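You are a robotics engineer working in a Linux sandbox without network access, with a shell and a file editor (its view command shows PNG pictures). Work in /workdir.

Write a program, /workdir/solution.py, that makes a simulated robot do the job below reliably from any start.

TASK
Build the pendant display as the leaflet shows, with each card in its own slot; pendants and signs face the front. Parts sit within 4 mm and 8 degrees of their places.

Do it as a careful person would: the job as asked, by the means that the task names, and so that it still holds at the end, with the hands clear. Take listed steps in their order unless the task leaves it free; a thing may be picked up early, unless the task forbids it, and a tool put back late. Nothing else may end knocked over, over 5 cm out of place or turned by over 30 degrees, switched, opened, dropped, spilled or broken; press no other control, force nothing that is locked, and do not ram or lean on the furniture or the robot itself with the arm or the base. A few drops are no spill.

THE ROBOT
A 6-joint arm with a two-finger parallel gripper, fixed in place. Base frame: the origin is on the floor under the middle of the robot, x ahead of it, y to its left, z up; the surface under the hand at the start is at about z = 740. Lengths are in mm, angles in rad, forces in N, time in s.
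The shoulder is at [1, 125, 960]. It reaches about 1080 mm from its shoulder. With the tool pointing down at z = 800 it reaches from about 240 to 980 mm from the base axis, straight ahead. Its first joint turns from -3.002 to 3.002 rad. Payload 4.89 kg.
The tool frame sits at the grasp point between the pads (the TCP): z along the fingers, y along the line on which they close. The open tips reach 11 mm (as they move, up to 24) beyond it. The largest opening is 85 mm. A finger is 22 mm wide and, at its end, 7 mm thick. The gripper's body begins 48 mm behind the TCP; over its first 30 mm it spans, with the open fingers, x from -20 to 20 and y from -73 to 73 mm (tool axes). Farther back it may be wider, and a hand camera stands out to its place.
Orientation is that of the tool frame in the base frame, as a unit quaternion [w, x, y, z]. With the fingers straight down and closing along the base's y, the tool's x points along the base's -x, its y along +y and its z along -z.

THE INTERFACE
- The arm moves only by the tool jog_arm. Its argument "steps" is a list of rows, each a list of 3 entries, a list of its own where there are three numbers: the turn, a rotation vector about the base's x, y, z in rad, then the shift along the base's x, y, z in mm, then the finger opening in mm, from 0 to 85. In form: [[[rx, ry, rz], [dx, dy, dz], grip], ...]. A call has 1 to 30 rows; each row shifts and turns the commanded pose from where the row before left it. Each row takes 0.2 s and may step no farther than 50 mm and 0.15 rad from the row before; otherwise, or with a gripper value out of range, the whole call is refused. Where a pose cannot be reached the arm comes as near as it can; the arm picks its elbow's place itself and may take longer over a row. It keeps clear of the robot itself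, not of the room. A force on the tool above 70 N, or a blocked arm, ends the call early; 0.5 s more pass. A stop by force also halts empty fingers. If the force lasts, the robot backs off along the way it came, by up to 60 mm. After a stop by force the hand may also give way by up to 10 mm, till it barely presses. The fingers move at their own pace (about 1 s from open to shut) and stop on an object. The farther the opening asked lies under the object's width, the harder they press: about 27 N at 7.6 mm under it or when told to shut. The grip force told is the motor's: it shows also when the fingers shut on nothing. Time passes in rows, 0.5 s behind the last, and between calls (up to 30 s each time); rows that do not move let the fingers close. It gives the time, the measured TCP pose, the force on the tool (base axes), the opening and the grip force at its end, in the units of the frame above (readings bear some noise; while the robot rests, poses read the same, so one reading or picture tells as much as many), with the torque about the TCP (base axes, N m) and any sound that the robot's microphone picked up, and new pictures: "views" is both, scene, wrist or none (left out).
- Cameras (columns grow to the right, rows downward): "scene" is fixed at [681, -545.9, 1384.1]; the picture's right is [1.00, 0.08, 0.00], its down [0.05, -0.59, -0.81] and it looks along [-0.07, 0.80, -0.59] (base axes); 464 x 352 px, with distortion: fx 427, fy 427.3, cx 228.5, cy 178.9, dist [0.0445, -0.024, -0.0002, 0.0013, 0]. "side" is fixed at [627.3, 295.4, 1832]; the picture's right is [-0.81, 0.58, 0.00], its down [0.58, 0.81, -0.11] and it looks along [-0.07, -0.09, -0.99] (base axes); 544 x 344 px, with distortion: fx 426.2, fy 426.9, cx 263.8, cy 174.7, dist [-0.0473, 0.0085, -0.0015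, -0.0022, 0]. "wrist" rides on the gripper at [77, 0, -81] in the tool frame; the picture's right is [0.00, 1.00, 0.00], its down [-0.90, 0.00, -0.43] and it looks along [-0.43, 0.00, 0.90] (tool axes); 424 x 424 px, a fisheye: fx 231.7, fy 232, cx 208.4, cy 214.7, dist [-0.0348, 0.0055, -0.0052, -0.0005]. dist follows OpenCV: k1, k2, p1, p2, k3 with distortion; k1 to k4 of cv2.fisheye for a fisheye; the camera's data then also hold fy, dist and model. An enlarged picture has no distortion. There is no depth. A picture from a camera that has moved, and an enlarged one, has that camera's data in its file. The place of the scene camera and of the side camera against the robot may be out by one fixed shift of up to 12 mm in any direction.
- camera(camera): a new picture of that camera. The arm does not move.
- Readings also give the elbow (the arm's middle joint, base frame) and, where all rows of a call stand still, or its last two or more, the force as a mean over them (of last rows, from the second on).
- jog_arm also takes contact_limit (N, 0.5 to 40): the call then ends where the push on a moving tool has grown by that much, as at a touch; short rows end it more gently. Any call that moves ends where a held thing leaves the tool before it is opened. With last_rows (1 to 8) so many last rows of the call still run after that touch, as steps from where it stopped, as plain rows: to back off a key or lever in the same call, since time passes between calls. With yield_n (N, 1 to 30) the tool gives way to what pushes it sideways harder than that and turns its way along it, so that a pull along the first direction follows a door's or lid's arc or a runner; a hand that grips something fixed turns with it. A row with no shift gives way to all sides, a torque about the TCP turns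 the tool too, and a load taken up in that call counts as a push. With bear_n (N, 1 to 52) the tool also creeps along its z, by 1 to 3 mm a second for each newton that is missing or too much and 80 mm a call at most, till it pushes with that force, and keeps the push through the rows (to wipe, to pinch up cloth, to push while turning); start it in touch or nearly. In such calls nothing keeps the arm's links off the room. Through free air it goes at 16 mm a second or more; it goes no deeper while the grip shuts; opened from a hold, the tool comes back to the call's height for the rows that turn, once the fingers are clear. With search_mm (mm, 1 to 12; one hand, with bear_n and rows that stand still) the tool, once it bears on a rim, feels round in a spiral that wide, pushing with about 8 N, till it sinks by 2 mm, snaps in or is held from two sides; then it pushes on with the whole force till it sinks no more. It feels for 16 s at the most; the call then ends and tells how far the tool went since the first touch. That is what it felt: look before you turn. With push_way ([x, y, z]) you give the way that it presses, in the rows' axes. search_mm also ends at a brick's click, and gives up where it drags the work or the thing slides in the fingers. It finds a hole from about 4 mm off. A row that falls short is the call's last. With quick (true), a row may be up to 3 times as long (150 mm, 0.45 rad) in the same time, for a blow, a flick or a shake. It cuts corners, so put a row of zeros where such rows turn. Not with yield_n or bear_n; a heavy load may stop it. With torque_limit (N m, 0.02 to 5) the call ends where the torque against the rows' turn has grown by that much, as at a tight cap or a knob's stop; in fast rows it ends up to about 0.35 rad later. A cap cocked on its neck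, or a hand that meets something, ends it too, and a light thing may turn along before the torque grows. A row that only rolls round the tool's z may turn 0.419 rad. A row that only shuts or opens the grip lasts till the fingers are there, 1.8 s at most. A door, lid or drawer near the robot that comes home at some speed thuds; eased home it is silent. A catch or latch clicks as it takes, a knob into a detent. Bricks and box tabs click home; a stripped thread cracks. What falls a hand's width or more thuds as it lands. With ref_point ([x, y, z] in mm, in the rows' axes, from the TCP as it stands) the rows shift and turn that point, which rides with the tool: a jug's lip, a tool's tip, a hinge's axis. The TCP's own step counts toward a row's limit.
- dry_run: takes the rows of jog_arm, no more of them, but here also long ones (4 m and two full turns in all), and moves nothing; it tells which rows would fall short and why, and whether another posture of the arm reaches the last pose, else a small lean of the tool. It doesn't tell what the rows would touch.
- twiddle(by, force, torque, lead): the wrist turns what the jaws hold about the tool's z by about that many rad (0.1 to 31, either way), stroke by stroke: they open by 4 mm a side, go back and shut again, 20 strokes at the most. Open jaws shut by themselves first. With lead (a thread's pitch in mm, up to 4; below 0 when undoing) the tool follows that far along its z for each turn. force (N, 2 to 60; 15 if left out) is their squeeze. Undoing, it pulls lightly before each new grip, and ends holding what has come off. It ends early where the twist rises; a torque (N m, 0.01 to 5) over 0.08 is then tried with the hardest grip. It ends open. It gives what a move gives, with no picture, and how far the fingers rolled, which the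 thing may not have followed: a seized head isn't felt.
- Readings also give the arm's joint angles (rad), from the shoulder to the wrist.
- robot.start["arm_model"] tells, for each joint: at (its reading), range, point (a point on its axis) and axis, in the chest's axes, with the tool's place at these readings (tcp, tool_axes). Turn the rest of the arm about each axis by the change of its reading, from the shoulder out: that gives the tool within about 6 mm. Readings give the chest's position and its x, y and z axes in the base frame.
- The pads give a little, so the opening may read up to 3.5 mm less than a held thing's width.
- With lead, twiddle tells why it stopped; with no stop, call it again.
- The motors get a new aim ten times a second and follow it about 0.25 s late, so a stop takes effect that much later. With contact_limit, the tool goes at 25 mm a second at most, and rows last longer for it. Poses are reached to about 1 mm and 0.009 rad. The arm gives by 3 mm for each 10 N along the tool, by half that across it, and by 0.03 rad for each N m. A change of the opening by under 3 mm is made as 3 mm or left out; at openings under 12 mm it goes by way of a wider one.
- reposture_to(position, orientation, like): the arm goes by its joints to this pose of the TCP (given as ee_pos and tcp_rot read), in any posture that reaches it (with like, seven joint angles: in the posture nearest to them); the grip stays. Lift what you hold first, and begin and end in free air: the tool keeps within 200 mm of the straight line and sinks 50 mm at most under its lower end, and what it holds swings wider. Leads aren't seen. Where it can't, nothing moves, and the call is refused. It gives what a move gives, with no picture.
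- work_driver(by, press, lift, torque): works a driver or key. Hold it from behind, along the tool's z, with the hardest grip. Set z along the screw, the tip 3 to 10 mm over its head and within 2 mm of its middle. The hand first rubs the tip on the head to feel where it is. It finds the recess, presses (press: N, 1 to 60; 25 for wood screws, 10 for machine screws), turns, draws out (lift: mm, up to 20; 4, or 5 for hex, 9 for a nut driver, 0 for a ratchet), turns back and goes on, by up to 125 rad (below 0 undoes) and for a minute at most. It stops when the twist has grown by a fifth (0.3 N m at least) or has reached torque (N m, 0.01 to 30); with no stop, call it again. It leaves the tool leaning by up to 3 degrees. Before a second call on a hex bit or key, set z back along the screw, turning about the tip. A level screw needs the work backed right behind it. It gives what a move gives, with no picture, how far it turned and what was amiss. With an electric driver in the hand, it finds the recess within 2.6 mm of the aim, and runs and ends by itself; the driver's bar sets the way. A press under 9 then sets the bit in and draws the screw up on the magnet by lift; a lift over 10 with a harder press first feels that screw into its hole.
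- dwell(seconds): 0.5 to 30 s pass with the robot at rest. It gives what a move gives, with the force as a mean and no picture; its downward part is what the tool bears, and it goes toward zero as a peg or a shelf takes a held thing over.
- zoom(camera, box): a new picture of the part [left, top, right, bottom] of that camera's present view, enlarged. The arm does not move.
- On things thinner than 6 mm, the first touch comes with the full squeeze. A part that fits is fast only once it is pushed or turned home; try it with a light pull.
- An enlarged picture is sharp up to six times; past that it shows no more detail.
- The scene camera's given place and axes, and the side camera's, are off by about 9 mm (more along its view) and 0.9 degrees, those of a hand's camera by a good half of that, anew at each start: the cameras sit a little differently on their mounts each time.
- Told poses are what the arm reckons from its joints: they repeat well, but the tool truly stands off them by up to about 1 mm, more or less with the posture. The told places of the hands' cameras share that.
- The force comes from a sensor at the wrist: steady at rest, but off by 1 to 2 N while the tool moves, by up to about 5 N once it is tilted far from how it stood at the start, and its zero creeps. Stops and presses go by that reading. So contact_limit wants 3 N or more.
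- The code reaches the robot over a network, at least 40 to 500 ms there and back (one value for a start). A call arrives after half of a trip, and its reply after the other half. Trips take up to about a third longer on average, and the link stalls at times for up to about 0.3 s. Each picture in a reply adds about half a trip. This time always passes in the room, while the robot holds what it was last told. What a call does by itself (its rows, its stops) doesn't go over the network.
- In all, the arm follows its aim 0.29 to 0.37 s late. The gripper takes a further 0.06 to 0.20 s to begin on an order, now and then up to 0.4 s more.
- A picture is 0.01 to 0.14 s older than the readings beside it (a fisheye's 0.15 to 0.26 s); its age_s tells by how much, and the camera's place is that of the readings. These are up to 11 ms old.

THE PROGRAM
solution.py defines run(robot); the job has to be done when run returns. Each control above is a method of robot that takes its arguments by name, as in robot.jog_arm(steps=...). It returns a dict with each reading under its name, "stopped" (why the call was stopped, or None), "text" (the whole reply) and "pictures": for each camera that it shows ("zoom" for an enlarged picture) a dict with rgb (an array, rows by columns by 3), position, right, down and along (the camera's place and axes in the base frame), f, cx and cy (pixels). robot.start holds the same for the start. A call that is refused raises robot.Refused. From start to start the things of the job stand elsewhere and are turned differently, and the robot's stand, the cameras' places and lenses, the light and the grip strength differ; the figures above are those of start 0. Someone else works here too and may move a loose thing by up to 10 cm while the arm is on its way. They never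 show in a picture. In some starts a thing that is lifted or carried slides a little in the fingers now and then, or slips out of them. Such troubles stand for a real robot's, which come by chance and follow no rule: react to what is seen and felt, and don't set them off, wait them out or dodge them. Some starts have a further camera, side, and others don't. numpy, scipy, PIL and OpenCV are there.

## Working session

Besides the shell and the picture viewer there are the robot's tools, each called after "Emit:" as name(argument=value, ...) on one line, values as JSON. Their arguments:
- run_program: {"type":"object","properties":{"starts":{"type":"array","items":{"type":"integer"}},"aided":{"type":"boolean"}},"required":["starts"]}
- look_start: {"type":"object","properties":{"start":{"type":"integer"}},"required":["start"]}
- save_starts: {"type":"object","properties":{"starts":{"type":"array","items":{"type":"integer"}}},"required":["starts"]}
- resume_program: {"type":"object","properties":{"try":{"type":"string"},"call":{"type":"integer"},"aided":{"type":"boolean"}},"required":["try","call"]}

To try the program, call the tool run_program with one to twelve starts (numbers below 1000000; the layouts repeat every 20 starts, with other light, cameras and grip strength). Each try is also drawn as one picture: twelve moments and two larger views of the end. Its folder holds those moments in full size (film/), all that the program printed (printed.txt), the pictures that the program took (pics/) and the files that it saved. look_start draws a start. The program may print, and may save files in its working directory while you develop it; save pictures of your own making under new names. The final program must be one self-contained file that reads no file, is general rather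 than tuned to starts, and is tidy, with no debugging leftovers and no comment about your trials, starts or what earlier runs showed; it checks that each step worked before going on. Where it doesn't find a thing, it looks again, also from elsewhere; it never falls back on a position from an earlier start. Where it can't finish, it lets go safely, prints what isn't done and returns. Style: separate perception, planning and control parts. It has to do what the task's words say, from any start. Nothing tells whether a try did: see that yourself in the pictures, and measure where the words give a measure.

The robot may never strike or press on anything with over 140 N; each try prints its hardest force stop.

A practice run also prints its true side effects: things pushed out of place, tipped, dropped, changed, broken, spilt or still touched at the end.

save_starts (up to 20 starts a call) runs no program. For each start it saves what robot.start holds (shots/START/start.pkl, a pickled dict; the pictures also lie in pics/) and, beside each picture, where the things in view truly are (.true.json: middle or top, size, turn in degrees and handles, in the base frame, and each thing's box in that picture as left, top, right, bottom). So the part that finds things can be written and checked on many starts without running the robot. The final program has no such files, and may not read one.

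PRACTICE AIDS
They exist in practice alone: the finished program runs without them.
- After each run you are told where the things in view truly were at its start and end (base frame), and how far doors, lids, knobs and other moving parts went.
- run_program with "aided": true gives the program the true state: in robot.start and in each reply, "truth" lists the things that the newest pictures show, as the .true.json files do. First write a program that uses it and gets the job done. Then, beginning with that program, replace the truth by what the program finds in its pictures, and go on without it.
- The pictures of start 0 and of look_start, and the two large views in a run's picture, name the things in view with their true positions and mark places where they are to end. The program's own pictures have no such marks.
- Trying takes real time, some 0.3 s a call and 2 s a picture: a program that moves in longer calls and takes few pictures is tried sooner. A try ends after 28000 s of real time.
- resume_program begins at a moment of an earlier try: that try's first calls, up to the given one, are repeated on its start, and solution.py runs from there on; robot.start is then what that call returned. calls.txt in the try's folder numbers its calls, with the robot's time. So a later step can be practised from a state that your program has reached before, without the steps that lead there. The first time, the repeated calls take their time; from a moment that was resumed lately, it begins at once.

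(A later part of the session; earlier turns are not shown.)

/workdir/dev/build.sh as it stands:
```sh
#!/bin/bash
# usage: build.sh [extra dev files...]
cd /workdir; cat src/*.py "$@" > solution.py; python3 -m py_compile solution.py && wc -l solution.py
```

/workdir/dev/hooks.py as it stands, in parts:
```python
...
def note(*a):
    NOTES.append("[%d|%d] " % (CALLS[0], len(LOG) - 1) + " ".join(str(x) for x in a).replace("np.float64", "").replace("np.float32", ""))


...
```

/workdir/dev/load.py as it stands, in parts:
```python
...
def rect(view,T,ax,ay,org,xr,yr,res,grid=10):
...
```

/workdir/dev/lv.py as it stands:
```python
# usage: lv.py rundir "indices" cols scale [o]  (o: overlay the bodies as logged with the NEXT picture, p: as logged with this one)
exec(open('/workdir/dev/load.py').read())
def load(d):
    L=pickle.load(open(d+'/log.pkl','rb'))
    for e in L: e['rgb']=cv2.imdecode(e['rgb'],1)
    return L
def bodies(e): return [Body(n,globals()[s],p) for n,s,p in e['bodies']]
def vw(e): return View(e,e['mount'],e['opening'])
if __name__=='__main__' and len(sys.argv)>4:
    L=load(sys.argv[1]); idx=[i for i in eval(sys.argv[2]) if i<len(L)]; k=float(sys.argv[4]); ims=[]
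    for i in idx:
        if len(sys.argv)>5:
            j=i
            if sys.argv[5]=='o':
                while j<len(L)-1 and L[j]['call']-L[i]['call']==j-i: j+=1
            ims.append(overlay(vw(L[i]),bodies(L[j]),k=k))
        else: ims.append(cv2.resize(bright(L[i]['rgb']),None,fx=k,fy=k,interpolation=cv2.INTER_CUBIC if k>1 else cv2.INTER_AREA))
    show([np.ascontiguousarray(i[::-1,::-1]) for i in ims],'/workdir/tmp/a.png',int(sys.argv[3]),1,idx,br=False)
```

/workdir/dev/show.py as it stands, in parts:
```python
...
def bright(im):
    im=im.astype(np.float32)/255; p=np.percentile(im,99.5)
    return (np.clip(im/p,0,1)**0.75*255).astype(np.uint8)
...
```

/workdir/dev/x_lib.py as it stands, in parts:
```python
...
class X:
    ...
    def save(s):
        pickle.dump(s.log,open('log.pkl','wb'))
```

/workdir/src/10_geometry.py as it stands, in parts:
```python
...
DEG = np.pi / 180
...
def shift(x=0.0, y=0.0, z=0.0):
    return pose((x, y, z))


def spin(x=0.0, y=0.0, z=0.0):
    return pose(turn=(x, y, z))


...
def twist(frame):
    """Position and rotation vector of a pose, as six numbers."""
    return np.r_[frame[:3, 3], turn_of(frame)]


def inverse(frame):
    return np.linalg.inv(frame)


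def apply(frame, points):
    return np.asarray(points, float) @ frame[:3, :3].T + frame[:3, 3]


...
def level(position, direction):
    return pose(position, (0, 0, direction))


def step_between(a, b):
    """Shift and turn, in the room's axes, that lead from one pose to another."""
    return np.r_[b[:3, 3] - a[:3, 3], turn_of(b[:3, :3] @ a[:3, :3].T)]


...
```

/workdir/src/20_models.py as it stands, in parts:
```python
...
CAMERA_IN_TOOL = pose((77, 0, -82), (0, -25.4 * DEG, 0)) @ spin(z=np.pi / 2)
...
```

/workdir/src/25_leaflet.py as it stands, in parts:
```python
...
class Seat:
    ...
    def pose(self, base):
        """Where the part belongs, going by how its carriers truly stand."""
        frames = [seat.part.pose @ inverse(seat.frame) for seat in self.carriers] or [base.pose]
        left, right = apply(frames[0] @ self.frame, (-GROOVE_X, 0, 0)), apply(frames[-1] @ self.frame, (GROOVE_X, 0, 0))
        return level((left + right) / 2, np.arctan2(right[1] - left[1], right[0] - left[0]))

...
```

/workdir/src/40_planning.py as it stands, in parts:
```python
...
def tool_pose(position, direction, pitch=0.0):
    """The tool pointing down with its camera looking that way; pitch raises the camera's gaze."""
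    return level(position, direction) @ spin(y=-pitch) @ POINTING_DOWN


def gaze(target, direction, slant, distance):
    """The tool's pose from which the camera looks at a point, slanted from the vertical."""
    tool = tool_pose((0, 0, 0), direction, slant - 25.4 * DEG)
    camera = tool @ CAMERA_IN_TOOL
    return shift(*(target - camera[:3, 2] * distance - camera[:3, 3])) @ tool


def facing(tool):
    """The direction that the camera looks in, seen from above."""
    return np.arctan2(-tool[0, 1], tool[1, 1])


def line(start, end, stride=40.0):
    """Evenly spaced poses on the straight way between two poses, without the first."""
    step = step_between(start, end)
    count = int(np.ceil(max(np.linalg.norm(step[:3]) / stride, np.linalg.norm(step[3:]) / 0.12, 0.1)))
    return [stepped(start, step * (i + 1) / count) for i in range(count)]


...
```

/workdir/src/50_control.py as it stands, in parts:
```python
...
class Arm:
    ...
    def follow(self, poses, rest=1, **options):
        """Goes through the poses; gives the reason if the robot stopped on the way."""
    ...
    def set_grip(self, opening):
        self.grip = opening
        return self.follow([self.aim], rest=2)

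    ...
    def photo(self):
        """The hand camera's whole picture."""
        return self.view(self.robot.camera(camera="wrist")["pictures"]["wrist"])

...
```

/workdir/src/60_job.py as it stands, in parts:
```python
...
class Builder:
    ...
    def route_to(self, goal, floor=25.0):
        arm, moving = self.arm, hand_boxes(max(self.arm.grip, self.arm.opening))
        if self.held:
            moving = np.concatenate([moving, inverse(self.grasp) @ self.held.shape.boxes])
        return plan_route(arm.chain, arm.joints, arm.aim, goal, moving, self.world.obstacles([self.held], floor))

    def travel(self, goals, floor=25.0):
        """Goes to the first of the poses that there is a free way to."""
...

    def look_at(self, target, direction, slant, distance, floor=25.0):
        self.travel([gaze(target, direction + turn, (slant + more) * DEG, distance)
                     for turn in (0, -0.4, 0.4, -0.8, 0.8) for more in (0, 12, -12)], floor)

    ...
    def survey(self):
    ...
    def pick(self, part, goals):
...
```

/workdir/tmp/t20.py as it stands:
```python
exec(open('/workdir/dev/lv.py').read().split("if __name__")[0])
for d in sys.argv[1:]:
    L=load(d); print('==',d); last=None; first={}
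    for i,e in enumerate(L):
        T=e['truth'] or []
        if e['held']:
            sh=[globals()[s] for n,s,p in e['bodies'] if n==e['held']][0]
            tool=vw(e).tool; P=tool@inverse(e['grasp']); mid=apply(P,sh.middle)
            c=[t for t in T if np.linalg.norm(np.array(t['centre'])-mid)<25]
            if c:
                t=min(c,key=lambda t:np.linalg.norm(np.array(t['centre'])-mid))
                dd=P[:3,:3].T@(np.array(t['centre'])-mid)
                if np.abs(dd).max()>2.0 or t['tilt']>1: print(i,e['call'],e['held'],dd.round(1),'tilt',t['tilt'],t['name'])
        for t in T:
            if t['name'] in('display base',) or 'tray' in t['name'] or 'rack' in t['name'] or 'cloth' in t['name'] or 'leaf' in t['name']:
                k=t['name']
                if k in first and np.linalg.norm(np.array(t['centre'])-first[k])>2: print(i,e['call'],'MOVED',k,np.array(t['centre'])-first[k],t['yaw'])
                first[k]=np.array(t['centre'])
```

Emit:
run_program(starts=[4,7,11,12], aided=true)

```text
start 4: the program ran to its end; ended at 731 s after 372 calls; force stops 0; side effects: none; picture: runs/011_start4/film.png
truly, at the start (base frame, mm): display base middle [490.0, 184.0, 749.0], turned -36.0 degrees; stepped side middle [252.0, 291.0, 810.0], turned -45.0 degrees; stepped side middle [359.0, 399.0, 810.0], turned -45.0 degrees; slotted rail middle [195.0, 455.0, 767.0], turned 45.0 degrees; slotted rail middle [232.0, 419.0, 767.0], turned 45.0 degrees; slotted rail middle [269.0, 382.0, 767.0], turned 45.0 degrees; header sign middle [341.0, 310.0, 773.0], turned -135.0 degrees; brass nameplate middle [626.0, -101.0, 773.0], turned -43.0 degrees; round pendant card middle [728.0, 9.0, 775.0], turned -43.0 degrees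; bar pendant card middle [711.0, -116.0, 775.0], turned -43.0 degrees; ring pendant card middle [711.0, 96.0, 775.0], turned -43.0 degrees; diamond pendant card middle [693.0, -29.0, 775.0], turned -43.0 degrees; bar pendant card middle [605.0, -18.0, 775.0], turned -43.0 degrees; ring pendant card middle [817.0, -1.0, 775.0], turned -43.0 degrees; diamond pendant card middle [746.0, -78.0, 775.0], turned -43.0 degrees; round pendant card middle [640.0, 20.0, 775.0], turned -43.0 degrees
truly, at the end (base frame, mm): display base middle [490.0, 184.0, 749.0], turned -36.0 degrees; stepped side middle [393.0, 272.0, 814.0], turned -36.0 degrees; stepped side middle [604.0, 120.0, 814.0], turned -36.0 degrees; slotted rail middle [493.0, 188.0, 803.0], turned -35.0 degrees; slotted rail middle [471.0, 159.0, 781.0], turned -36.0 degrees; slotted rail middle [514.0, 216.0, 825.0], turned -36.0 degrees; header sign middle [341.0, 310.0, 773.0], turned -135.0 degrees; brass nameplate middle [626.0, -101.0, 773.0], turned -43.0 degrees; round pendant card middle [397.0, 210.0, 807.0], turned -36.0 degrees; bar pendant card middle [446.0, 174.0, 807.0], turned -36.0 degrees; ring pendant card middle [494.0, 140.0, 807.0], turned -36.0 degrees; diamond pendant card middle [543.0, 106.0, 807.0], turned -36.0 degrees; bar pendant card middle [419.0, 237.0, 829.0], turned -35.0 degrees; ring pendant card middle [469.0, 206.0, 829.0], turned -35.0 degrees; diamond pendant card middle [519.0, 171.0, 829.0], turned -35.0 degrees; round pendant card middle [564.0, 134.0, 829.0], turned -35.0 degrees
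TROUBLE nameplate no room to grip the nameplate

start 7: the program ran to its end; ended at 927 s after 375 calls; force stops 0; side effects: none; picture: runs/011_start7/film.png
truly, at the start (base frame, mm): display base middle [566.0, 321.0, 749.0], turned -44.0 degrees; stepped side middle [322.0, 433.0, 810.0], turned -45.0 degrees; stepped side middle [430.0, 540.0, 810.0], turned -45.0 degrees; slotted rail middle [266.0, 597.0, 767.0], turned 45.0 degrees; slotted rail middle [303.0, 560.0, 767.0], turned 45.0 degrees; slotted rail middle [339.0, 523.0, 767.0], turned 45.0 degrees; header sign middle [412.0, 451.0, 773.0], turned -135.0 degrees; brass nameplate middle [684.0, 47.0, 773.0], turned -48.0 degrees; round pendant card middle [796.0, 146.0, 775.0], turned -48.0 degrees; bar pendant card middle [767.0, 24.0, 775.0], turned -48.0 degrees; ring pendant card middle [788.0, 235.0, 775.0], turned -48.0 degrees; diamond pendant card middle [758.0, 112.0, 775.0], turned -48.0 degrees; bar pendant card middle [671.0, 132.0, 775.0], turned -48.0 degrees; ring pendant card middle [883.0, 128.0, 775.0], turned -48.0 degrees; diamond pendant card middle [805.0, 59.0, 775.0], turned -48.0 degrees; round pendant card middle [709.0, 166.0, 775.0], turned -48.0 degrees
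truly, at the end (base frame, mm): display base middle [566.0, 321.0, 749.0], turned -44.0 degrees; stepped side middle [483.0, 421.0, 814.0], turned -44.0 degrees; stepped side middle [671.0, 241.0, 814.0], turned -44.0 degrees; slotted rail middle [545.0, 299.0, 781.0], turned -44.0 degrees; slotted rail middle [569.0, 324.0, 803.0], turned -44.0 degrees; slotted rail middle [594.0, 350.0, 825.0], turned -44.0 degrees; header sign middle [615.0, 369.0, 879.0], turned -44.0 degrees; brass nameplate middle [528.0, 279.0, 759.0], turned -43.0 degrees; round pendant card middle [480.0, 362.0, 807.0], turned -44.0 degrees; bar pendant card middle [522.0, 317.0, 807.0], turned -44.0 degrees; ring pendant card middle [568.0, 279.0, 807.0], turned -44.0 degrees; diamond pendant card middle [608.0, 236.0, 807.0], turned -44.0 degrees; bar pendant card middle [502.0, 385.0, 829.0], turned -44.0 degrees; ring pendant card middle [546.0, 344.0, 829.0], turned -44.0 degrees; diamond pendant card middle [592.0, 305.0, 829.0], turned -44.0 degrees; round pendant card middle [632.0, 259.0, 829.0], turned -44.0 degrees
TROUBLE nameplate the part slipped out of the fingers

start 11: the program ran to its end; ended at 806 s after 399 calls; force stops 0; side effects: none; picture: runs/011_start11/film.png
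truly, at the start (base frame, mm): display base middle [591.0, 150.0, 749.0], turned 48.0 degrees; stepped side middle [361.0, 258.0, 810.0], turned -45.0 degrees; stepped side middle [469.0, 365.0, 810.0], turned -45.0 degrees; slotted rail middle [305.0, 422.0, 767.0], turned 45.0 degrees; slotted rail middle [342.0, 385.0, 767.0], turned 45.0 degrees; slotted rail middle [378.0, 349.0, 767.0], turned 45.0 degrees; header sign middle [450.0, 276.0, 773.0], turned -135.0 degrees; brass nameplate middle [710.0, -138.0, 773.0], turned -47.0 degrees; round pendant card middle [819.0, -36.0, 775.0], turned -47.0 degrees; bar pendant card middle [793.0, -159.0, 775.0], turned -47.0 degrees; ring pendant card middle [809.0, 53.0, 775.0], turned -47.0 degrees; diamond pendant card middle [782.0, -70.0, 775.0], turned -47.0 degrees; bar pendant card middle [695.0, -53.0, 775.0], turned -47.0 degrees; ring pendant card middle [907.0, -52.0, 775.0], turned -47.0 degrees; diamond pendant card middle [831.0, -123.0, 775.0], turned -47.0 degrees; round pendant card middle [732.0, -18.0, 775.0], turned -47.0 degrees
truly, at the end (base frame, mm): display base middle [591.0, 150.0, 749.0], turned 48.0 degrees; stepped side middle [493.0, 64.0, 814.0], turned 48.0 degrees; stepped side middle [668.0, 256.0, 814.0], turned 48.0 degrees; slotted rail middle [615.0, 129.0, 781.0], turned 48.0 degrees; slotted rail middle [588.0, 152.0, 803.0], turned 48.0 degrees; slotted rail middle [561.0, 177.0, 825.0], turned 47.0 degrees; header sign middle [541.0, 196.0, 879.0], turned 48.0 degrees; brass nameplate middle [642.0, 103.0, 764.0], turned 48.0 degrees; round pendant card middle [557.0, 59.0, 807.0], turned 48.0 degrees; bar pendant card middle [597.0, 105.0, 807.0], turned 48.0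 degrees; ring pendant card middle [638.0, 149.0, 807.0], turned 48.0 degrees; diamond pendant card middle [677.0, 195.0, 807.0], turned 48.0 degrees; bar pendant card middle [529.0, 83.0, 829.0], turned 48.0 degrees; ring pendant card middle [568.0, 131.0, 829.0], turned 48.0 degrees; diamond pendant card middle [610.0, 172.0, 829.0], turned 48.0 degrees; round pendant card middle [650.0, 218.0, 829.0], turned 48.0 degrees

start 12: the program ran to its end; ended at 219 s after 89 calls; force stops 0; side effects: none; picture: runs/011_start12/film.png
truly, at the start (base frame, mm): display base middle [561.0, 327.0, 749.0], turned -137.0 degrees; stepped side middle [322.0, 433.0, 810.0], turned -45.0 degrees; stepped side middle [430.0, 540.0, 810.0], turned -45.0 degrees; slotted rail middle [266.0, 597.0, 767.0], turned 45.0 degrees; slotted rail middle [303.0, 560.0, 767.0], turned 45.0 degrees; slotted rail middle [339.0, 523.0, 767.0], turned 45.0 degrees; header sign middle [412.0, 451.0, 773.0], turned -135.0 degrees; brass nameplate middle [683.0, 32.0, 773.0], turned -45.0 degrees; round pendant card middle [789.0, 137.0, 775.0], turned -45.0 degrees; bar pendant card middle [766.0, 13.0, 775.0], turned -45.0 degrees; ring pendant card middle [776.0, 225.0, 775.0], turned -45.0 degrees; diamond pendant card middle [753.0, 101.0, 775.0], turned -45.0 degrees; bar pendant card middle [665.0, 116.0, 775.0], turned -45.0 degrees; ring pendant card middle [877.0, 123.0, 775.0], turned -45.0 degrees; diamond pendant card middle [803.0, 50.0, 775.0], turned -45.0 degrees; round pendant card middle [702.0, 152.0, 775.0], turned -45.0 degrees
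truly, at the end (base frame, mm): display base middle [561.0, 327.0, 749.0], turned -137.0 degrees; stepped side middle [667.0, 404.0, 814.0], turned -137.0 degrees; stepped side middle [476.0, 228.0, 814.0], turned -137.0 degrees; slotted rail middle [268.0, 595.0, 774.0], turned 14.0 degrees; slotted rail middle [303.0, 560.0, 767.0], turned 45.0 degrees; slotted rail middle [339.0, 523.0, 767.0], turned 45.0 degrees; header sign middle [412.0, 451.0, 773.0], turned -135.0 degrees; brass nameplate middle [683.0, 32.0, 773.0], turned -45.0 degrees; round pendant card middle [789.0, 137.0, 775.0], turned -45.0 degrees; bar pendant card middle [766.0, 13.0, 775.0], turned -45.0 degrees; ring pendant card middle [776.0, 225.0, 775.0], turned -45.0 degrees; diamond pendant card middle [753.0, 101.0, 775.0], turned -45.0 degrees; bar pendant card middle [665.0, 116.0, 775.0], turned -45.0 degrees; ring pendant card middle [877.0, 123.0, 775.0], turned -45.0 degrees; diamond pendant card middle [803.0, 50.0, 775.0], turned -45.0 degrees; round pendant card middle [702.0, 152.0, 775.0], turned -45.0 degrees
TROUBLE bottom rail the part slipped out of the fingers
```

```bash
cd /workdir; for k in 4 7 11 12; do echo == $k; grep -E "down|TROUBLE|CRASH|SEATED|TEXT" runs/011_start$k/notes.txt | awk '/down/{d=$0; n++; if(n>1)print prev; prev=d} /SEATED/{print $3,$4,$5,$6,$7,"|",d; n=0} /TROUBLE|TEXT|CRASH/{print}' | sed 's/  */ /g' | cut -c1-125; done; python3 tmp/t20.py runs/011_start{4,7,11,12} | grep -v "round card"; tail -n 12 runs/011_start12/calls.txt | cut -c1-200
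```

```text
== 4
[45|19] down (0, 0) True [ 0.74 0.168 7.82 -0. -0.006 -0.001] [ 0.2 0.4 -0.5]
[47|19] down (0, -4.5) True [ 0.474 -4.033 10.471 -0.001 -0.003 -0.001] [ 0. 0. -0.2]
left side 0.9 [-0.306 0.652 | [49|19] down (0, 0) True [-0.048 0.523 0.288 0.002 -0.002 -0.001] [-0.6 0.2 0.4]
right side 0.89 [ 0.501 | [73|29] down (0, 0) True [ 0.688 -0.38 0.191 0.005 0. 0.004] [ 0.4 -0.2 -0.1]
bottom rail 0.95 [-0.45 -0.231 | [100|42] down (0, 0) True [-0.18 -0.06 0.292 0.001 -0.002 -0.004] [-0.4 0.4 0.4]
middle rail 0.93 [ 0.099 | [124|54] down (0, 0) True [-0.024 0.174 0.661 -0.007 -0.001 0.003] [ 0.9 -0.2 -0.3]
top rail 0.93 [ 0.434 | [145|64] down (0, 0) True [ 0.207 -0.167 -0.054 -0.007 -0.001 -0.003] [-0.4 0.9 -0.1]
black ring card 0.48 [-0.55 | [162|70] down (0, 0) True [ 0.293 0.26 -0.717 0.002 -0.006 0.006] [ 0.7 0.6 -0.1]
[178|75] down (0, 0) True [ 1.032 -0.303 11.005 -0.001 -0.005 0.001] [-0.1 1.3 -0.6]
[180|75] down (0, -4.5) True [ 0.831 -5.072 13.706 -0. -0.007 0.001] [0.7 1.1 0.8]
black diamond card 0.45 [-0.369 | [182|75] down (0, 0) True [ 0.556 -0.087 -0.394 -0. -0.007 0.001] [-0.1 0.9 0.3]
black round card 0.42 [-0.5 | [198|80] down (0, 0) True [ 0.808 0.105 -1.357 0. -0.005 0.002] [-0.1 0.8 -0.4]
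black bar card 0.43 [ | [214|85] down (0, 0) True [-0.27 0.362 -1.557 -0.006 -0.004 0.002] [1. 1.2 0.2]
[232|91] down (0, 0) True [ 0.162 0.129 10.689 0.003 -0.002 -0.003] [0.3 0.5 0.2]
[234|91] down (0, -4.5) True [ 0.028 -3.789 13.589 0.003 -0.002 -0.003] [0.1 0.2 0. ]
teal bar card 0.52 [-0.491 | [236|91] down (0, 0) True [ 0.46 1.084 -0.511 0.003 -0.002 -0.003] [-0.3 0.4 0.3]
teal ring card 0.31 [-0.162 | [252|96] down (0, 0) True [-0.179 -0.475 -0.846 -0.002 -0.003 0.005] [ 0.2 0.3 -0.2]
teal diamond card 0.48 [-0.185 | [268|101] down (0, 0) True [-0.231 -0.603 -0.734 -0.007 -0.001 0.001] [0.7 0.1 0.3]
[286|107] down (0, 0) True [-0.426 0.144 9.68 0.005 -0.004 0.005] [ 0.7 0.1 -0.6]
[288|107] down (0, -4.5) True [-0.302 -4.399 12.481 0.007 -0.003 0.005] [0.7 0.6 0.2]
[290|107] down (0, 0) True [ 0.061 0.494 9.78 0.005 -0.004 0.005] [-0.8 0.4 0. ]
teal round card 0.85 [-0.313 | [292|107] down (-1.5, 0) True [-1.692 -0.152 -1.52 0.005 -0.004 0.005] [0.4 0. 0. ]
[308|112] down (0, 0) True [ 0.528 0.563 10.418 0. -0.004 0.01 ] [ 0. -0.1 0.2]
[310|112] down (0, -4.5) True [ 0.402 -3.996 13.018 0. -0.004 0.01 ] [0.3 0.3 0.1]
[312|112] down (0, 0) True [ 0.829 0.66 11.018 0. -0.004 0.01 ] [-0.5 0.2 -0.3]
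white round card 0.58 [-0.009 | [314|112] down (-1.5, 0) True [-0.757 0.116 -0.782 0. -0.004 0.01 ] [-0.1 0.4 0.1]
white bar card 0.75 [0.101 | [330|117] down (0, 0) True [-0.047 0.664 0.068 -0.001 -0.006 0.004] [-0.3 0.6 -0.3]
white ring card 0.85 [-0.101 | [348|123] down (0, 0) True [-0.247 0.133 -0.327 0.003 0.001 0.005] [-0.3 -0.5 0. ]
white diamond card 0.64 [-0.078 | [364|128] down (0, 0) True [ 0.364 0.368 -0.454 0. 0.001 0.001] [ 0.3 -0.3 0.2]
[367|129] TROUBLE nameplate no room to grip the nameplate tool [543.398 105.189 894.255 -0.972 -2.987 -0. ]
== 7
left side 0.87 [-0.046 0.292 | [48|21] down (0, 0) True [ 0.039 0.004 -0.036 -0.001 -0.001 0.001] [-0.3 -0.7 0.4]
right side 0.87 [ 0.329 | [72|31] down (0, 0) True [ 0.333 -0.554 -0.279 -0. -0.001 -0. ] [-0.2 -0.6 0.7]
bottom rail 0.95 [ 0.061 | [92|40] down (0, 0) True [ 0.045 0.284 0.555 -0.004 -0.004 0.004] [-0.2 -1. 0.5]
middle rail 0.94 [-0.288 0.017 | [113|50] down (0, 0) True [-0.219 -0.242 0.26 0.001 -0.001 0. ] [-0.5 -0.6 0.7]
top rail 0.95 [-0.162 -0.464 | [134|60] down (0, 0) True [-0.032 -0.454 0.668 0. -0.004 0.002] [-1.3 -0.4 0.6]
black ring card 0.48 [-0.11 | [151|66] down (0, 0) True [ 0.409 0.319 -0.853 0. -0.004 -0.003] [-0.9 0. 1.4]
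black diamond card 0.4 [ | [167|71] down (0, 0) True [-0.735 0.611 -1.042 0.003 -0.003 -0.004] [-0.5 -0.3 1. ]
black round card 0.48 [-0.004 | [183|76] down (0, 0) True [ 0.428 -0.058 1.438 -0. -0.005 0.001] [-1. -0.4 1.3]
black bar card 0.79 [-0.163 | [199|81] down (0, 0) True [ 0.375 -0.065 -1.091 0.003 -0.006 -0.002] [-0.6 -0.6 0.8]
teal bar card 0.72 [-0.256 | [217|87] down (0, 0) True [ 0.599 0.54 -1.405 -0.004 -0.003 -0. ] [-0.7 -0.2 1.4]
teal ring card 0.85 [-0.189 | [233|92] down (0, 0) True [ 0.229 0.157 -0.784 0.001 -0.003 -0. ] [-0.7 -0.3 1.2]
teal diamond card 0.54 [-0.082 | [251|98] down (0, 0) True [ 0.105 -0.185 -1.082 -0.004 -0.003 0.001] [-0.9 0.3 1.2]
teal round card 0.91 [ | [269|104] down (0, 0) True [-0.187 0.306 -0.856 0.006 0. -0.001] [-0.9 -0.3 0.8]
white round card 0.5 [-0.646 | [285|109] down (0, 0) True [ 0.285 0.309 -1.165 0.002 0. -0.005] [-0.8 -0.1 0.7]
white bar card 0.46 [-0.288 | [301|114] down (0, 0) True [ 0.311 0.06 0.202 0. -0.005 -0. ] [-0.7 -0.7 0.5]
white ring card 0.46 [ | [319|120] down (0, 0) True [ 0.059 0.111 -0.254 -0.001 -0.001 -0.003] [-1.1 -0.1 0.1]
white diamond card 0.4 [-0.24 | [335|125] down (0, 0) True [-0.608 -0.228 5.584 0.005 0.001 0.006] [-0.8 -1. 0.4]
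[346|128] TEXT ['heard: thud']
[346|128] TROUBLE nameplate the part slipped out of the fingers tool [510.564 264.749 949.146 1.156 2.844 0.226]
header 0.92 [ 0.005 0.058 | [368|139] down (0, 0) False [-0.412 -0.096 -5.037 0.001 0.006 0.005] [-1.7 -0.9 -0.4]
== 11
left side 0.89 [-0.145 -0.064 | [47|21] down (0, 0) True [-0.197 -0.064 1.065 0.003 0.001 0.003] [0. 0.4 0.1]
right side 0.8 [-0.401 -0.154 | [74|33] down (0, 0) True [-0.807 -0.394 -0.332 -0.002 0.004 -0.003] [-0.3 -0.1 1.6]
bottom rail 0.94 [ 0.308 | [94|42] down (0, 0) True [ 0.783 -0.565 -0.038 -0.005 -0.001 -0.002] [0.1 0.8 1.4]
middle rail 0.94 [-0.53 -0.074 | [118|54] down (0, 0) True [-0.409 -0.299 0.355 -0.006 -0. -0.001] [0.2 0.1 1.6]
top rail 0.95 [-0.507 0.292 | [139|64] down (0, 0) True [-0.359 0.809 0.651 0.003 -0.002 -0.002] [0.1 0.5 0.9]
black ring card 0.85 [ | [156|70] down (0, 0) True [-0.266 0.773 -0.973 0.001 -0.002 0. ] [-0.1 0.5 1.4]
black diamond card 0.43 [-0.127 | [174|76] down (0, 0) True [ 0.974 -0.048 -1.686 0.003 -0.003 0.001] [-0.4 0.3 1.5]
black round card 0.77 [ | [192|82] down (0, 0) True [ 0.15 0.283 -1.571 0.002 0.002 0.006] [0.2 0.5 1.1]
black bar card 0.41 [ | [210|88] down (0, 0) True [ 0.296 -0.497 -1.026 -0.002 0.001 -0.001] [-0.3 0.4 1.2]
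teal bar card 0.89 [-0.323 | [230|95] down (0, 0) True [-0.258 -0.495 -0.1 -0.004 0.003 0.002] [0.1 0.4 0.5]
[246|100] down (0, 0) True [-0.254 -0.295 10.505 -0.002 0.002 0.002] [-0.3 0.3 0.6]
[248|100] down (0, -4.5) True [ 0.123 -3.926 13.205 -0. 0.001 0.002] [0.2 0.3 0.9]
teal ring card 0.49 [-0.222 | [250|100] down (0, 0) True [-0.133 -0.375 -0.595 -0. 0.001 0.002] [0.1 0.4 0.9]
teal diamond card 0.9 [-0.138 | [266|105] down (0, 0) True [ 0.093 -0.185 -0.638 0.002 -0.002 0.002] [-0.2 0.5 0.9]
teal round card 0.52 [-0.045 | [282|110] down (0, 0) True [ 0.164 -0.449 -0.841 -0.004 0. -0.002] [0.3 0.5 1. ]
white round card 0.5 [-0.087 | [298|115] down (0, 0) True [-0.014 0.178 0.048 -0.001 -0.002 -0.007] [0. 0.7 0.4]
white bar card 0.52 [-0.279 | [314|120] down (0, 0) True [ 0.896 -0.264 0.311 -0.005 -0.001 0. ] [-0.1 0.5 0.9]
white ring card 0.51 [-0.224 | [332|126] down (0, 0) True [ 0.438 0.26 -1.035 -0.004 -0.002 -0.001] [0.3 0.5 0.9]
white diamond card 0.43 [ | [348|131] down (0, 0) True [ 0.659 -0.749 -0.171 -0.008 -0. -0.003] [-0.2 0.3 0.8]
nameplate 0.46 [-0.402 0.222 -0.009 | [365|136] down (0, 0) True [ 0.549 -0.085 -2.295 -0.008 0. 0.004] [0.2 0.8 0.5]
header 0.84 [ 0.004 0.015 | [392|148] down (0, 0) False [-0.094 0.336 -5.197 0.003 0.003 -0.002] [ 0.3 0.6 -0.2]
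== 12
left side 0.79 [-0.016 -0.257 | [44|19] down (0, 0) True [ 0.393 -0.532 0.047 0.003 0.002 -0.001] [ 0.2 -0.1 0.3]
right side 0.8 [ 0.188 | [68|29] down (0, 0) True [ 0.423 -0.347 -0.386 0.001 0. -0.003] [-0.1 0.4 0.4]
[81|34] TROUBLE bottom rail the part slipped out of the fingers tool [313.102 555.318 842.385 -0.331 3.123 0.005]
== runs/011_start4
== runs/011_start7
124 331 white diamond card [ 0.6 -0.3 -4.9] tilt 1 diamond pendant card
125 333 white diamond card [ 0.9 -0.3 -5.2] tilt 1 diamond pendant card
136 362 header [ 2.2  0.8 -1.5] tilt 0 header sign
137 363 header [ 2.2  0.8 -1.5] tilt 0 header sign
== runs/011_start11
18 41 side [-0.1 -1.4 -2. ] tilt 0 stepped side
19 42 side [-0.1 -1.4 -2. ] tilt 0 stepped side
135 360 nameplate [ 0.4 -0.8 -0.2] tilt 8 brass nameplate
136 363 nameplate [ 0.9 -0.5 -0.3] tilt 9 brass nameplate
145 386 header [ 1.6 -0.9 -2.1] tilt 0 header sign
146 387 header [ 1.6 -0.9 -2.1] tilt 0 header sign
147 389 header [ 1.4 -0.7 -2. ] tilt 0 header sign
148 390 header [ 1.4 -0.7 -2. ] tilt 0 header sign
== runs/011_start12
78 194.5 s jog_arm
79 196.3 s jog_arm
80 199.5 s jog_arm
81 202.3 s jog_arm
82 204.5 s jog_arm
83 204.8 s camera
84 205.1 s camera
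85 209.7 s jog_arm
86 209.9 s camera
87 211.6 s jog_arm
88 218.4 s jog_arm
89 218.6 s zoom
```

View /workdir/runs/011_start11/film.png

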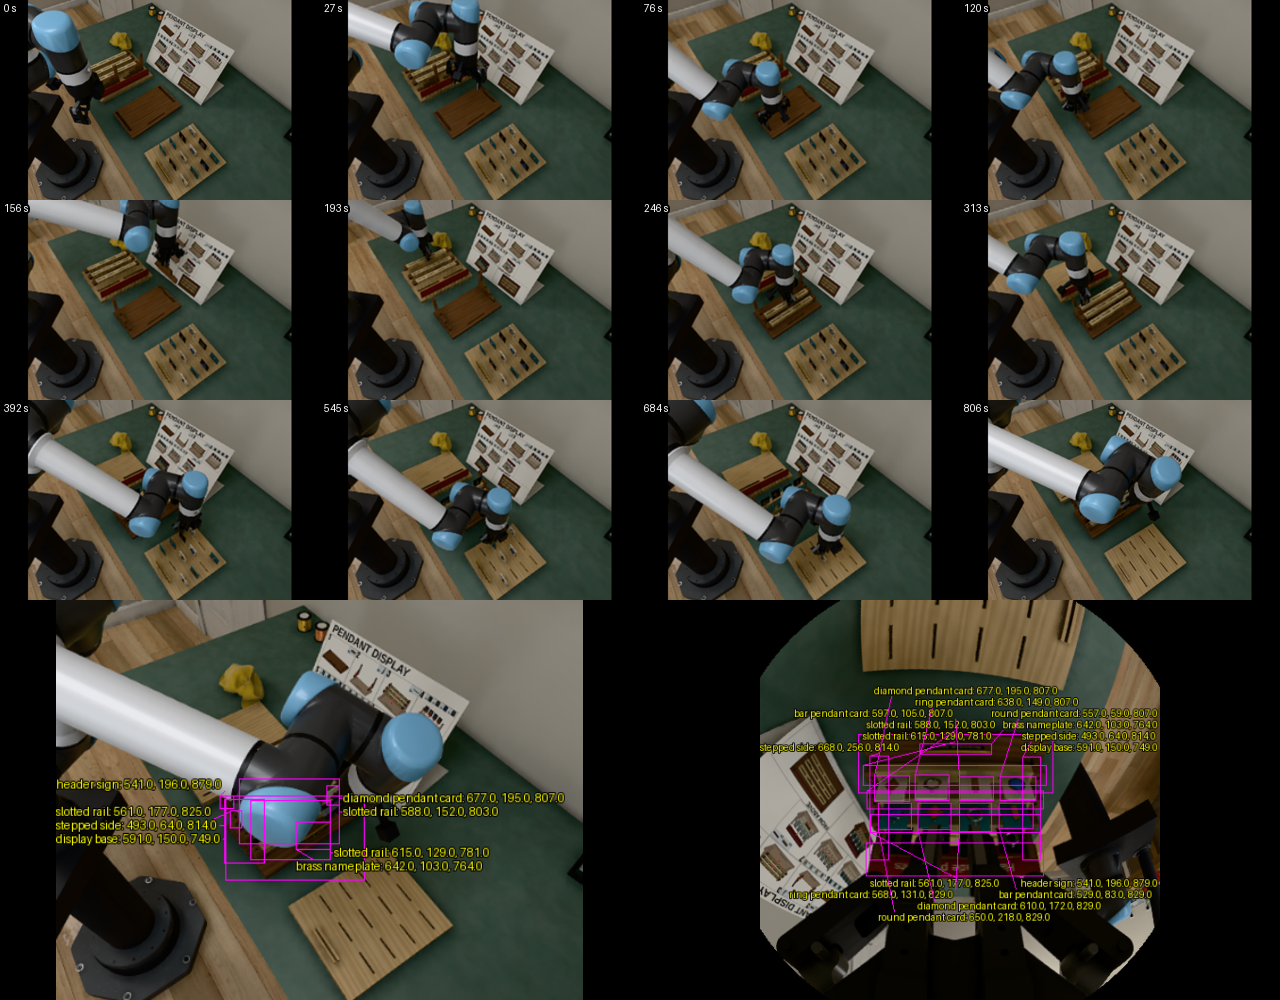

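```bash
cd /workdir; cat > tmp/t22.py <<'E'
exec(open('/workdir/dev/lv.py').read().split("if __name__")[0])
L=load('runs/011_start11'); e=L[-1]; v=vw(e); B={b.name:b for b in bodies(e)}
base=B['base'].pose
a=rect(v,base,(1,0,0),(0,0,1),(0,67,0),(-160,160),(90,180),0.25,grid=10)
L7=load('runs/011_start7'); L12=load('runs/011_start12')
big=lambda e,k=1.0: cv2.resize(bright(e['rgb']),None,fx=k,fy=k)
row=np.hstack([big(e),big(L7[131])[:424,:424],big(L12[-2])])
W=max(a.shape[1],row.shape[1]); pad=lambda x:np.pad(x,((0,0),(0,W-x.shape[1]),(0,0)))
from PIL import Image
Image.fromarray(np.vstack([pad(a),pad(row)]).astype(np.uint8)).save('tmp/a.png')
E
python3 tmp/t22.py; grep -n "" runs/011_start7/notes.txt | grep -A3 -B6 "slipped" | cut -c1-150
```

```text
264:[338|126] SEATED white diamond card 0.4 [-0.24  -0.548 -0.103  0.024 -0.006 -0.003]
265:[340|127] pick nameplate 0.91 [ 0.185  0.811  0.18  -0.012 -0.    -0.025]
266:[342|128] pick nameplate 0.89 [ 0.21  -0.618  0.125 -0.025 -0.     0.001]
267:[344|128] grip 2.8 [-1.6 -0.5 -0.1]
268:[346|128] TEXT ['heard: thud']
269:[346|128] STOP stopped in row 13: the held thing left the tool; the comma [-1.  -0.6 -1.3]
270:[346|128] TROUBLE nameplate the part slipped out of the fingers tool [510.564 264.749 949.146   1.156   2.844   0.226]
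271:[354|133] pick header 0.8 [-2.267  0.267  0.005  0.006  0.    -0.002]
272:[357|135] pick header 0.88 [-0.381  0.691  0.069  0.005 -0.    -0.003]
273:[359|135] grip 3.9 [-2.3  0.6 -0.4]
```

View /workdir/tmp/a.png

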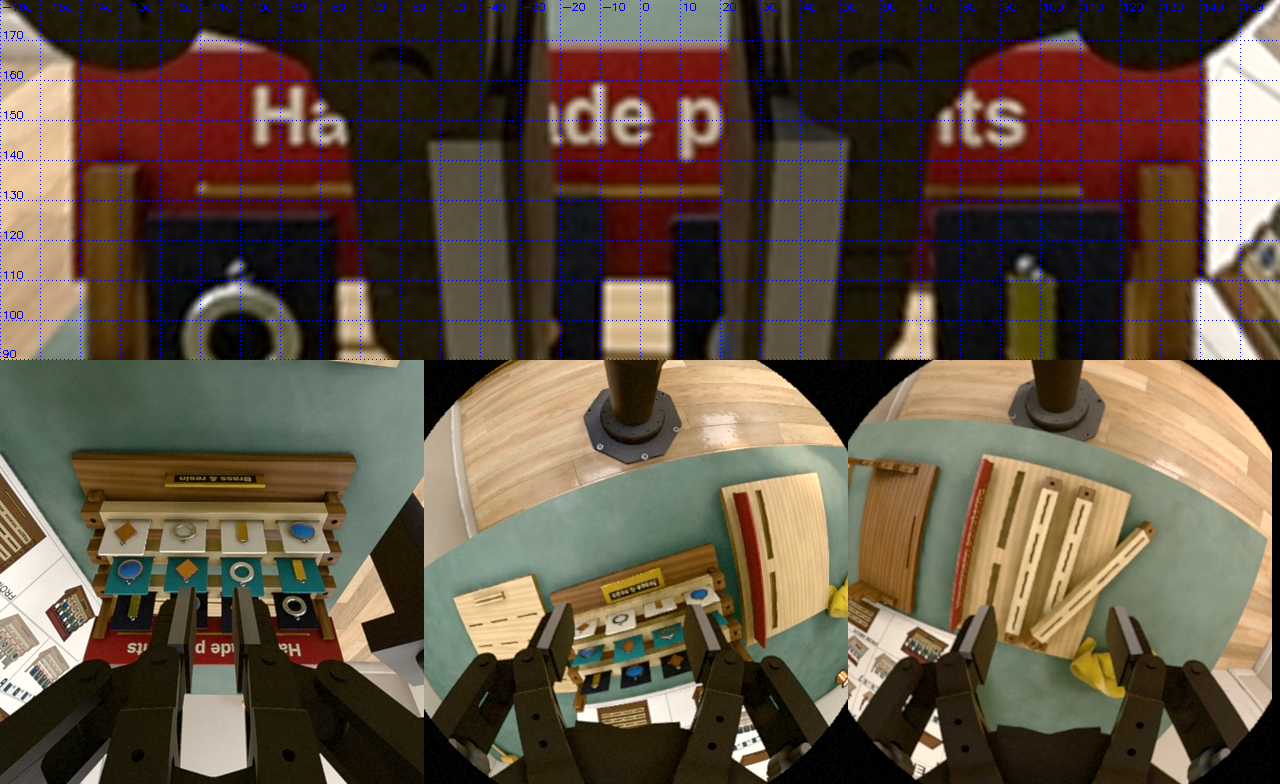

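```bash
cd /workdir; python3 - <<'E'
p='src/40_planning.py'; s=open(p).read()
a=s.index('def gaze'); b=s.index('def facing')
s=s[:a]+'''def gaze(target, direction, slant, distance, low=0.0):
    """The tool's pose from which the camera sees a point, slanted from the vertical and low in its picture."""
    tool = tool_pose((0, 0, 0), direction, slant + low - 25.4 * DEG)
    sight = (level((0, 0, 0), direction) @ spin(y=-slant))[:3, 2]
    return shift(*(target + sight * distance - (tool @ CAMERA_IN_TOOL)[:3, 3])) @ tool


'''+s[b:]
open(p,'w').write(s)
p='src/60_job.py'; s=open(p).read()
s=s.replace('''    def look_at(self, target, direction, slant, distance, floor=25.0):
        self.travel([gaze(target, direction + turn, (slant + more) * DEG, distance)''','''    def look_at(self, target, direction, slant, distance, floor=25.0, low=0):
        self.travel([gaze(target, direction + turn, (slant + more) * DEG, distance, low * DEG)''')
open(p,'w').write(s)
E
cat > dev/x3.py <<'E'
def _run(robot):
    b=Builder(robot); b.survey(); w=b.world; arm=b.arm
    rng=np.random.default_rng(int(abs(robot.start["ee_pos"][0])*10))
    S=w.seats
    for seat in [S[17],S[5],S[10],S[15],S[0],S[1],S[2],S[3],S[18]]:
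        try:
            part=next(p for p in w.loose if p.name==seat.kind)
            goal=seat.frame.copy(); goal=w.base.pose@goal
            b.pick(part,[(0,shift(z=60)@goal)])
            route=b.route_to(shift(z=70)@goal@b.grasp,floor=50)
            n=max(int(rng.uniform(0.3,0.95)*len(route)),1)
            rows,last=[],arm.aim
            for i,f in enumerate(route[:n]):
                st=step_between(last,f); rows.append([st[3:].tolist(),st[:3].tolist(),0.0 if i<n-2 else 70.0]); last=f
            rows=rows[-30:]+[]
            arm.reading=robot.jog_arm(steps=rows); arm.aim=arm.tool; b.held=None; arm.held_width=0; arm.set_grip(85)
            w.parts.remove(part); at=arm.tool@inverse(b.grasp); mid=apply(at,part.shape.middle)
            note("DROP",part.name,list(twist(at).round(4)))
            mid[2]=w.table+15; out=np.arctan2(mid[1],mid[0])
            for turn,slant in ((-100,22),(0,0),(0,35),(100,22)):
                b.look_at(mid,out+turn*DEG,slant,330,floor=170,low=14); arm.photo()
            note("DROPVIEWS")
        except Trouble as t:
            note("TROUBLE",seat.name,t); print("TROUBLE",seat.name,str(t)[:60])
            if b.held: w.parts.remove(b.held)
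            b.held=None; arm.held_width=0; arm.set_grip(60); arm.follow(line(arm.aim,shift(z=100)@arm.aim))
E
dev/build.sh dev/hooks.py dev/x3.py
```

```text
1493 solution.py
```

Emit:
run_program(starts=[17,18,19], aided=true)

```text
start 17: the program ran to its end; ended at 468 s after 182 calls; force stops 0; side effects: fd rail2 does not stay where it was left; picture: runs/012_start17/film.png
truly, at the start (base frame, mm): display base middle [540.0, 178.0, 749.0], turned -45.0 degrees; stepped side middle [287.0, 256.0, 810.0], turned -45.0 degrees; stepped side middle [395.0, 363.0, 810.0], turned -45.0 degrees; slotted rail middle [230.0, 420.0, 767.0], turned 45.0 degrees; slotted rail middle [267.0, 383.0, 767.0], turned 45.0 degrees; slotted rail middle [304.0, 347.0, 767.0], turned 45.0 degrees; header sign middle [376.0, 274.0, 773.0], turned -135.0 degrees; brass nameplate middle [638.0, -133.0, 773.0], turned -50.0 degrees; round pendant card middle [752.0, -36.0, 775.0], turned -50.0 degrees; bar pendant card middle [720.0, -158.0, 775.0], turned -50.0 degrees; ring pendant card middle [747.0, 53.0, 775.0], turned -50.0 degrees; diamond pendant card middle [713.0, -69.0, 775.0], turned -50.0 degrees; bar pendant card middle [627.0, -47.0, 775.0], turned -50.0 degrees; ring pendant card middle [839.0, -57.0, 775.0], turned -50.0 degrees; diamond pendant card middle [760.0, -124.0, 775.0], turned -50.0 degrees; round pendant card middle [666.0, -14.0, 775.0], turned -50.0 degrees
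truly, at the end (base frame, mm): display base middle [540.0, 178.0, 749.0], turned -45.0 degrees; stepped side middle [354.0, 276.0, 796.0], turned -42.0 degrees; stepped side middle [627.0, 117.0, 828.0], turned -46.0 degrees; slotted rail middle [283.0, 381.0, 778.0], turned 32.0 degrees; slotted rail middle [393.0, 219.0, 800.0], turned -27.0 degrees; slotted rail middle [303.0, 347.0, 767.0], turned 45.0 degrees; header sign middle [378.0, 273.0, 773.0], turned -135.0 degrees; brass nameplate middle [570.0, -11.0, 767.0], turned -47.0 degrees; round pendant card middle [752.0, -37.0, 775.0], turned -50.0 degrees; bar pendant card middle [719.0, -158.0, 775.0], turned -50.0 degrees; ring pendant card middle [601.0, 77.0, 764.0], turned -52.0 degrees; diamond pendant card middle [713.0, -69.0, 775.0], turned -50.0 degrees; bar pendant card middle [627.0, -48.0, 775.0], turned -50.0 degrees; ring pendant card middle [603.0, 94.0, 760.0], turned -48.0 degrees; diamond pendant card middle [759.0, -125.0, 775.0], turned -50.0 degrees; round pendant card middle [666.0, -15.0, 775.0], turned -50.0 degrees
TROUBLE header the fingers met something at the header

start 18: the program ran to its end; ended at 424 s after 166 calls; force stops 0; side effects: none; picture: runs/012_start18/film.png
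truly, at the start (base frame, mm): display base middle [646.0, 212.0, 749.0], turned -155.0 degrees; stepped side middle [395.0, 363.0, 810.0], turned -45.0 degrees; stepped side middle [503.0, 470.0, 810.0], turned -45.0 degrees; slotted rail middle [339.0, 527.0, 767.0], turned 45.0 degrees; slotted rail middle [376.0, 490.0, 767.0], turned 45.0 degrees; slotted rail middle [412.0, 454.0, 767.0], turned 45.0 degrees; header sign middle [485.0, 381.0, 773.0], turned -135.0 degrees; brass nameplate middle [755.0, -41.0, 773.0], turned -45.0 degrees; round pendant card middle [862.0, 65.0, 775.0], turned -45.0 degrees; bar pendant card middle [839.0, -59.0, 775.0], turned -45.0 degrees; ring pendant card middle [849.0, 153.0, 775.0], turned -45.0 degrees; diamond pendant card middle [825.0, 29.0, 775.0], turned -45.0 degrees; bar pendant card middle [738.0, 43.0, 775.0], turned -45.0 degrees; ring pendant card middle [950.0, 51.0, 775.0], turned -45.0 degrees; diamond pendant card middle [876.0, -23.0, 775.0], turned -45.0 degrees; round pendant card middle [774.0, 79.0, 775.0], turned -45.0 degrees
truly, at the end (base frame, mm): display base middle [657.0, 95.0, 749.0], turned -136.0 degrees; stepped side middle [668.0, 153.0, 824.0], turned -92.0 degrees; stepped side middle [626.0, 191.0, 802.0], turned -46.0 degrees; slotted rail middle [605.0, 271.0, 763.0], turned -137.0 degrees; slotted rail middle [407.0, 312.0, 767.0], turned 6.0 degrees; slotted rail middle [413.0, 260.0, 767.0], turned 6.0 degrees; header sign middle [423.0, 156.0, 773.0], turned -174.0 degrees; brass nameplate middle [716.0, 11.0, 741.0], turned -136.0 degrees; round pendant card middle [890.0, 23.0, 775.0], turned -36.0 degrees; bar pendant card middle [887.0, -103.0, 775.0], turned -36.0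 degrees; ring pendant card middle [628.0, 115.0, 760.0], turned -118.0 degrees; diamond pendant card middle [860.0, -18.0, 775.0], turned -36.0 degrees; bar pendant card middle [771.0, -17.0, 775.0], turned -36.0 degrees; ring pendant card middle [945.0, 26.0, 759.0], turned -36.0 degrees; diamond pendant card middle [918.0, -61.0, 775.0], turned -36.0 degrees; round pendant card middle [801.0, 23.0, 775.0], turned -36.0 degrees
TROUBLE middle rail the rail is not where it was
TROUBLE header the header is not where it was

start 19: the program ran to its end; ended at 524 s after 182 calls; force stops 0; side effects: none; picture: runs/012_start19/film.png
truly, at the start (base frame, mm): display base middle [638.0, 112.0, 749.0], turned 46.0 degrees; stepped side middle [358.0, 256.0, 810.0], turned -45.0 degrees; stepped side middle [465.0, 363.0, 810.0], turned -45.0 degrees; slotted rail middle [301.0, 420.0, 767.0], turned 45.0 degrees; slotted rail middle [338.0, 383.0, 767.0], turned 45.0 degrees; slotted rail middle [375.0, 347.0, 767.0], turned 45.0 degrees; header sign middle [447.0, 274.0, 773.0], turned -135.0 degrees; brass nameplate middle [713.0, -140.0, 773.0], turned -47.0 degrees; round pendant card middle [823.0, -38.0, 775.0], turned -47.0 degrees; bar pendant card middle [797.0, -161.0, 775.0], turned -47.0 degrees; ring pendant card middle [812.0, 51.0, 775.0], turned -47.0 degrees; diamond pendant card middle [786.0, -73.0, 775.0], turned -47.0 degrees; bar pendant card middle [698.0, -56.0, 775.0], turned -47.0 degrees; ring pendant card middle [911.0, -55.0, 775.0], turned -47.0 degrees; diamond pendant card middle [835.0, -126.0, 775.0], turned -47.0 degrees; round pendant card middle [736.0, -21.0, 775.0], turned -47.0 degrees
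truly, at the end (base frame, mm): display base middle [638.0, 112.0, 749.0], turned 46.0 degrees; stepped side middle [373.0, 238.0, 818.0], turned -45.0 degrees; stepped side middle [735.0, 268.0, 801.0], turned 49.0 degrees; slotted rail middle [354.0, 372.0, 770.0], turned 45.0 degrees; slotted rail middle [337.0, 385.0, 767.0], turned 45.0 degrees; slotted rail middle [375.0, 346.0, 767.0], turned 45.0 degrees; header sign middle [539.0, 229.0, 761.0], turned -64.0 degrees; brass nameplate middle [709.0, -112.0, 764.0], turned -45.0 degrees; round pendant card middle [823.0, -38.0, 775.0], turned -47.0 degrees; bar pendant card middle [796.0, -161.0, 775.0], turned -47.0 degrees; ring pendant card middle [789.0, 49.0, 759.0], turned -47.0 degrees; diamond pendant card middle [785.0, -73.0, 775.0], turned -47.0 degrees; bar pendant card middle [698.0, -56.0, 775.0], turned -47.0 degrees; ring pendant card middle [885.0, -53.0, 759.0], turned -47.0 degrees; diamond pendant card middle [835.0, -126.0, 775.0], turned -47.0 degrees; round pendant card middle [736.0, -21.0, 775.0], turned -47.0 degrees
TROUBLE middle rail the fingers met something at the rail
```

```bash
cd /workdir; python3 - <<'E'
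exec(open('/workdir/dev/lv.py').read().split("if __name__")[0])
L=load('runs/012_start18'); prev={}
for i,e in enumerate(L):
    for t in e['truth'] or []:
        if t['name'] in('display base','header sign'):
            k=t['name']; c=(t['centre'],t['yaw'])
            if prev.get(k)!=c: print(i,e['call'],k,c,twist(vw(e).tool)[:3].round())
            prev[k]=c
E
grep -E "DROP |TROUBLE|STOP|TEXT|pick" runs/012_start18/notes.txt | cut -c1-140 | tail -n 32
```

```text
0 2 display base ([646.0, 212.0, 749.0], -155.0) [ 402.  456. 1083.]
0 2 header sign ([485.0, 381.0, 773.0], -135.0) [ 402.  456. 1083.]
47 131 header sign ([483.0, 383.0, 773.0], -135.0) [497. 350. 996.]
55 150 display base ([657.0, 95.0, 749.0], -136.0) [608. 290. 996.]
55 150 header sign ([423.0, 156.0, 773.0], -174.0) [608. 290. 996.]
[30|13] pick nameplate 0.87 [ 0.128 -0.448  0.099 -0.004 -0.001 -0.004]
[32|14] pick nameplate 0.71 [ 0.254  0.336  0.056  0.012 -0.001 -0.   ]
[37|14] DROP nameplate [(681.3598), (127.6418), (838.065), (0.0099), (0.0005), (-1.8133)]
[48|19] pick black ring card 0.7 [-0.881 -4.393  0.562 -0.101 -0.    -0.025]
[50|20] pick black ring card 0.56 [ 0.016  0.067  0.127 -0.    -0.     0.001]
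[55|20] DROP black ring card [(860.9273), (132.45), (843.1955), (0.0052), (0.0037), (-1.2889)]
[66|25] pick teal ring card 0.82 [-0.886 -1.881  0.462 -0.061 -0.    -0.004]
[68|26] pick teal ring card 0.76 [ 0.283 -0.034 -0.221 -0.     0.     0.002]
[73|26] DROP teal ring card [(896.7781), (83.9401), (822.72), (-0.0074), (-0.0052), (-1.1679)]
[84|31] pick white ring card 0.88 [-0.329  1.178 -0.996 -0.004 -0.001  0.001]
[86|32] pick white ring card 0.87 [ 0.202 -0.39   0.398  0.     0.     0.   ]
[90|32] TEXT ['heard: thud']
[91|32] DROP white ring card [(629.5542), (220.7053), (845.0653), (0.0029), (0.0019), (-2.5182)]
[101|37] pick side 0.82 [ 0.95   0.371 -0.149 -0.004 -0.001 -0.012]
[105|39] pick side 0.76 [ 0.84  -0.397 -0.016 -0.002  0.001 -0.005]
[110|39] DROP side [(711.2632), (270.2699), (827.2686), (0.0035), (0.0009), (-0.8604)]
[120|44] pick side 0.81 [ 0.539 -0.102 -0.238 -0.002  0.    -0.011]
[124|46] pick side 0.76 [ 0.254 -0.145 -0.176 -0.002  0.    -0.001]
[129|46] DROP side [(508.9682), (319.6062), (827.6731), (-0.0015), (0.0013), (-0.1077)]
[140|52] pick rail 0.93 [ 1.267 -0.098  0.133  0.    -0.    -0.004]
[143|54] pick rail 0.94 [ 0.236  0.017  0.06   0.    -0.     0.003]
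[148|54] DROP rail [(615.5773), (258.2228), (797.5366), (0.0031), (0.0086), (-2.4915)]
[159|60] pick rail 0.04 [-1.078 -5.247  0.007 -0.     0.     0.058]
[159|60] TROUBLE middle rail the rail is not where it was
[164|61] pick header 0.11 [ 0.956 -1.991 -0.002  0.01  -0.    -0.039]
[164|61] TROUBLE header the header is not where it was
```

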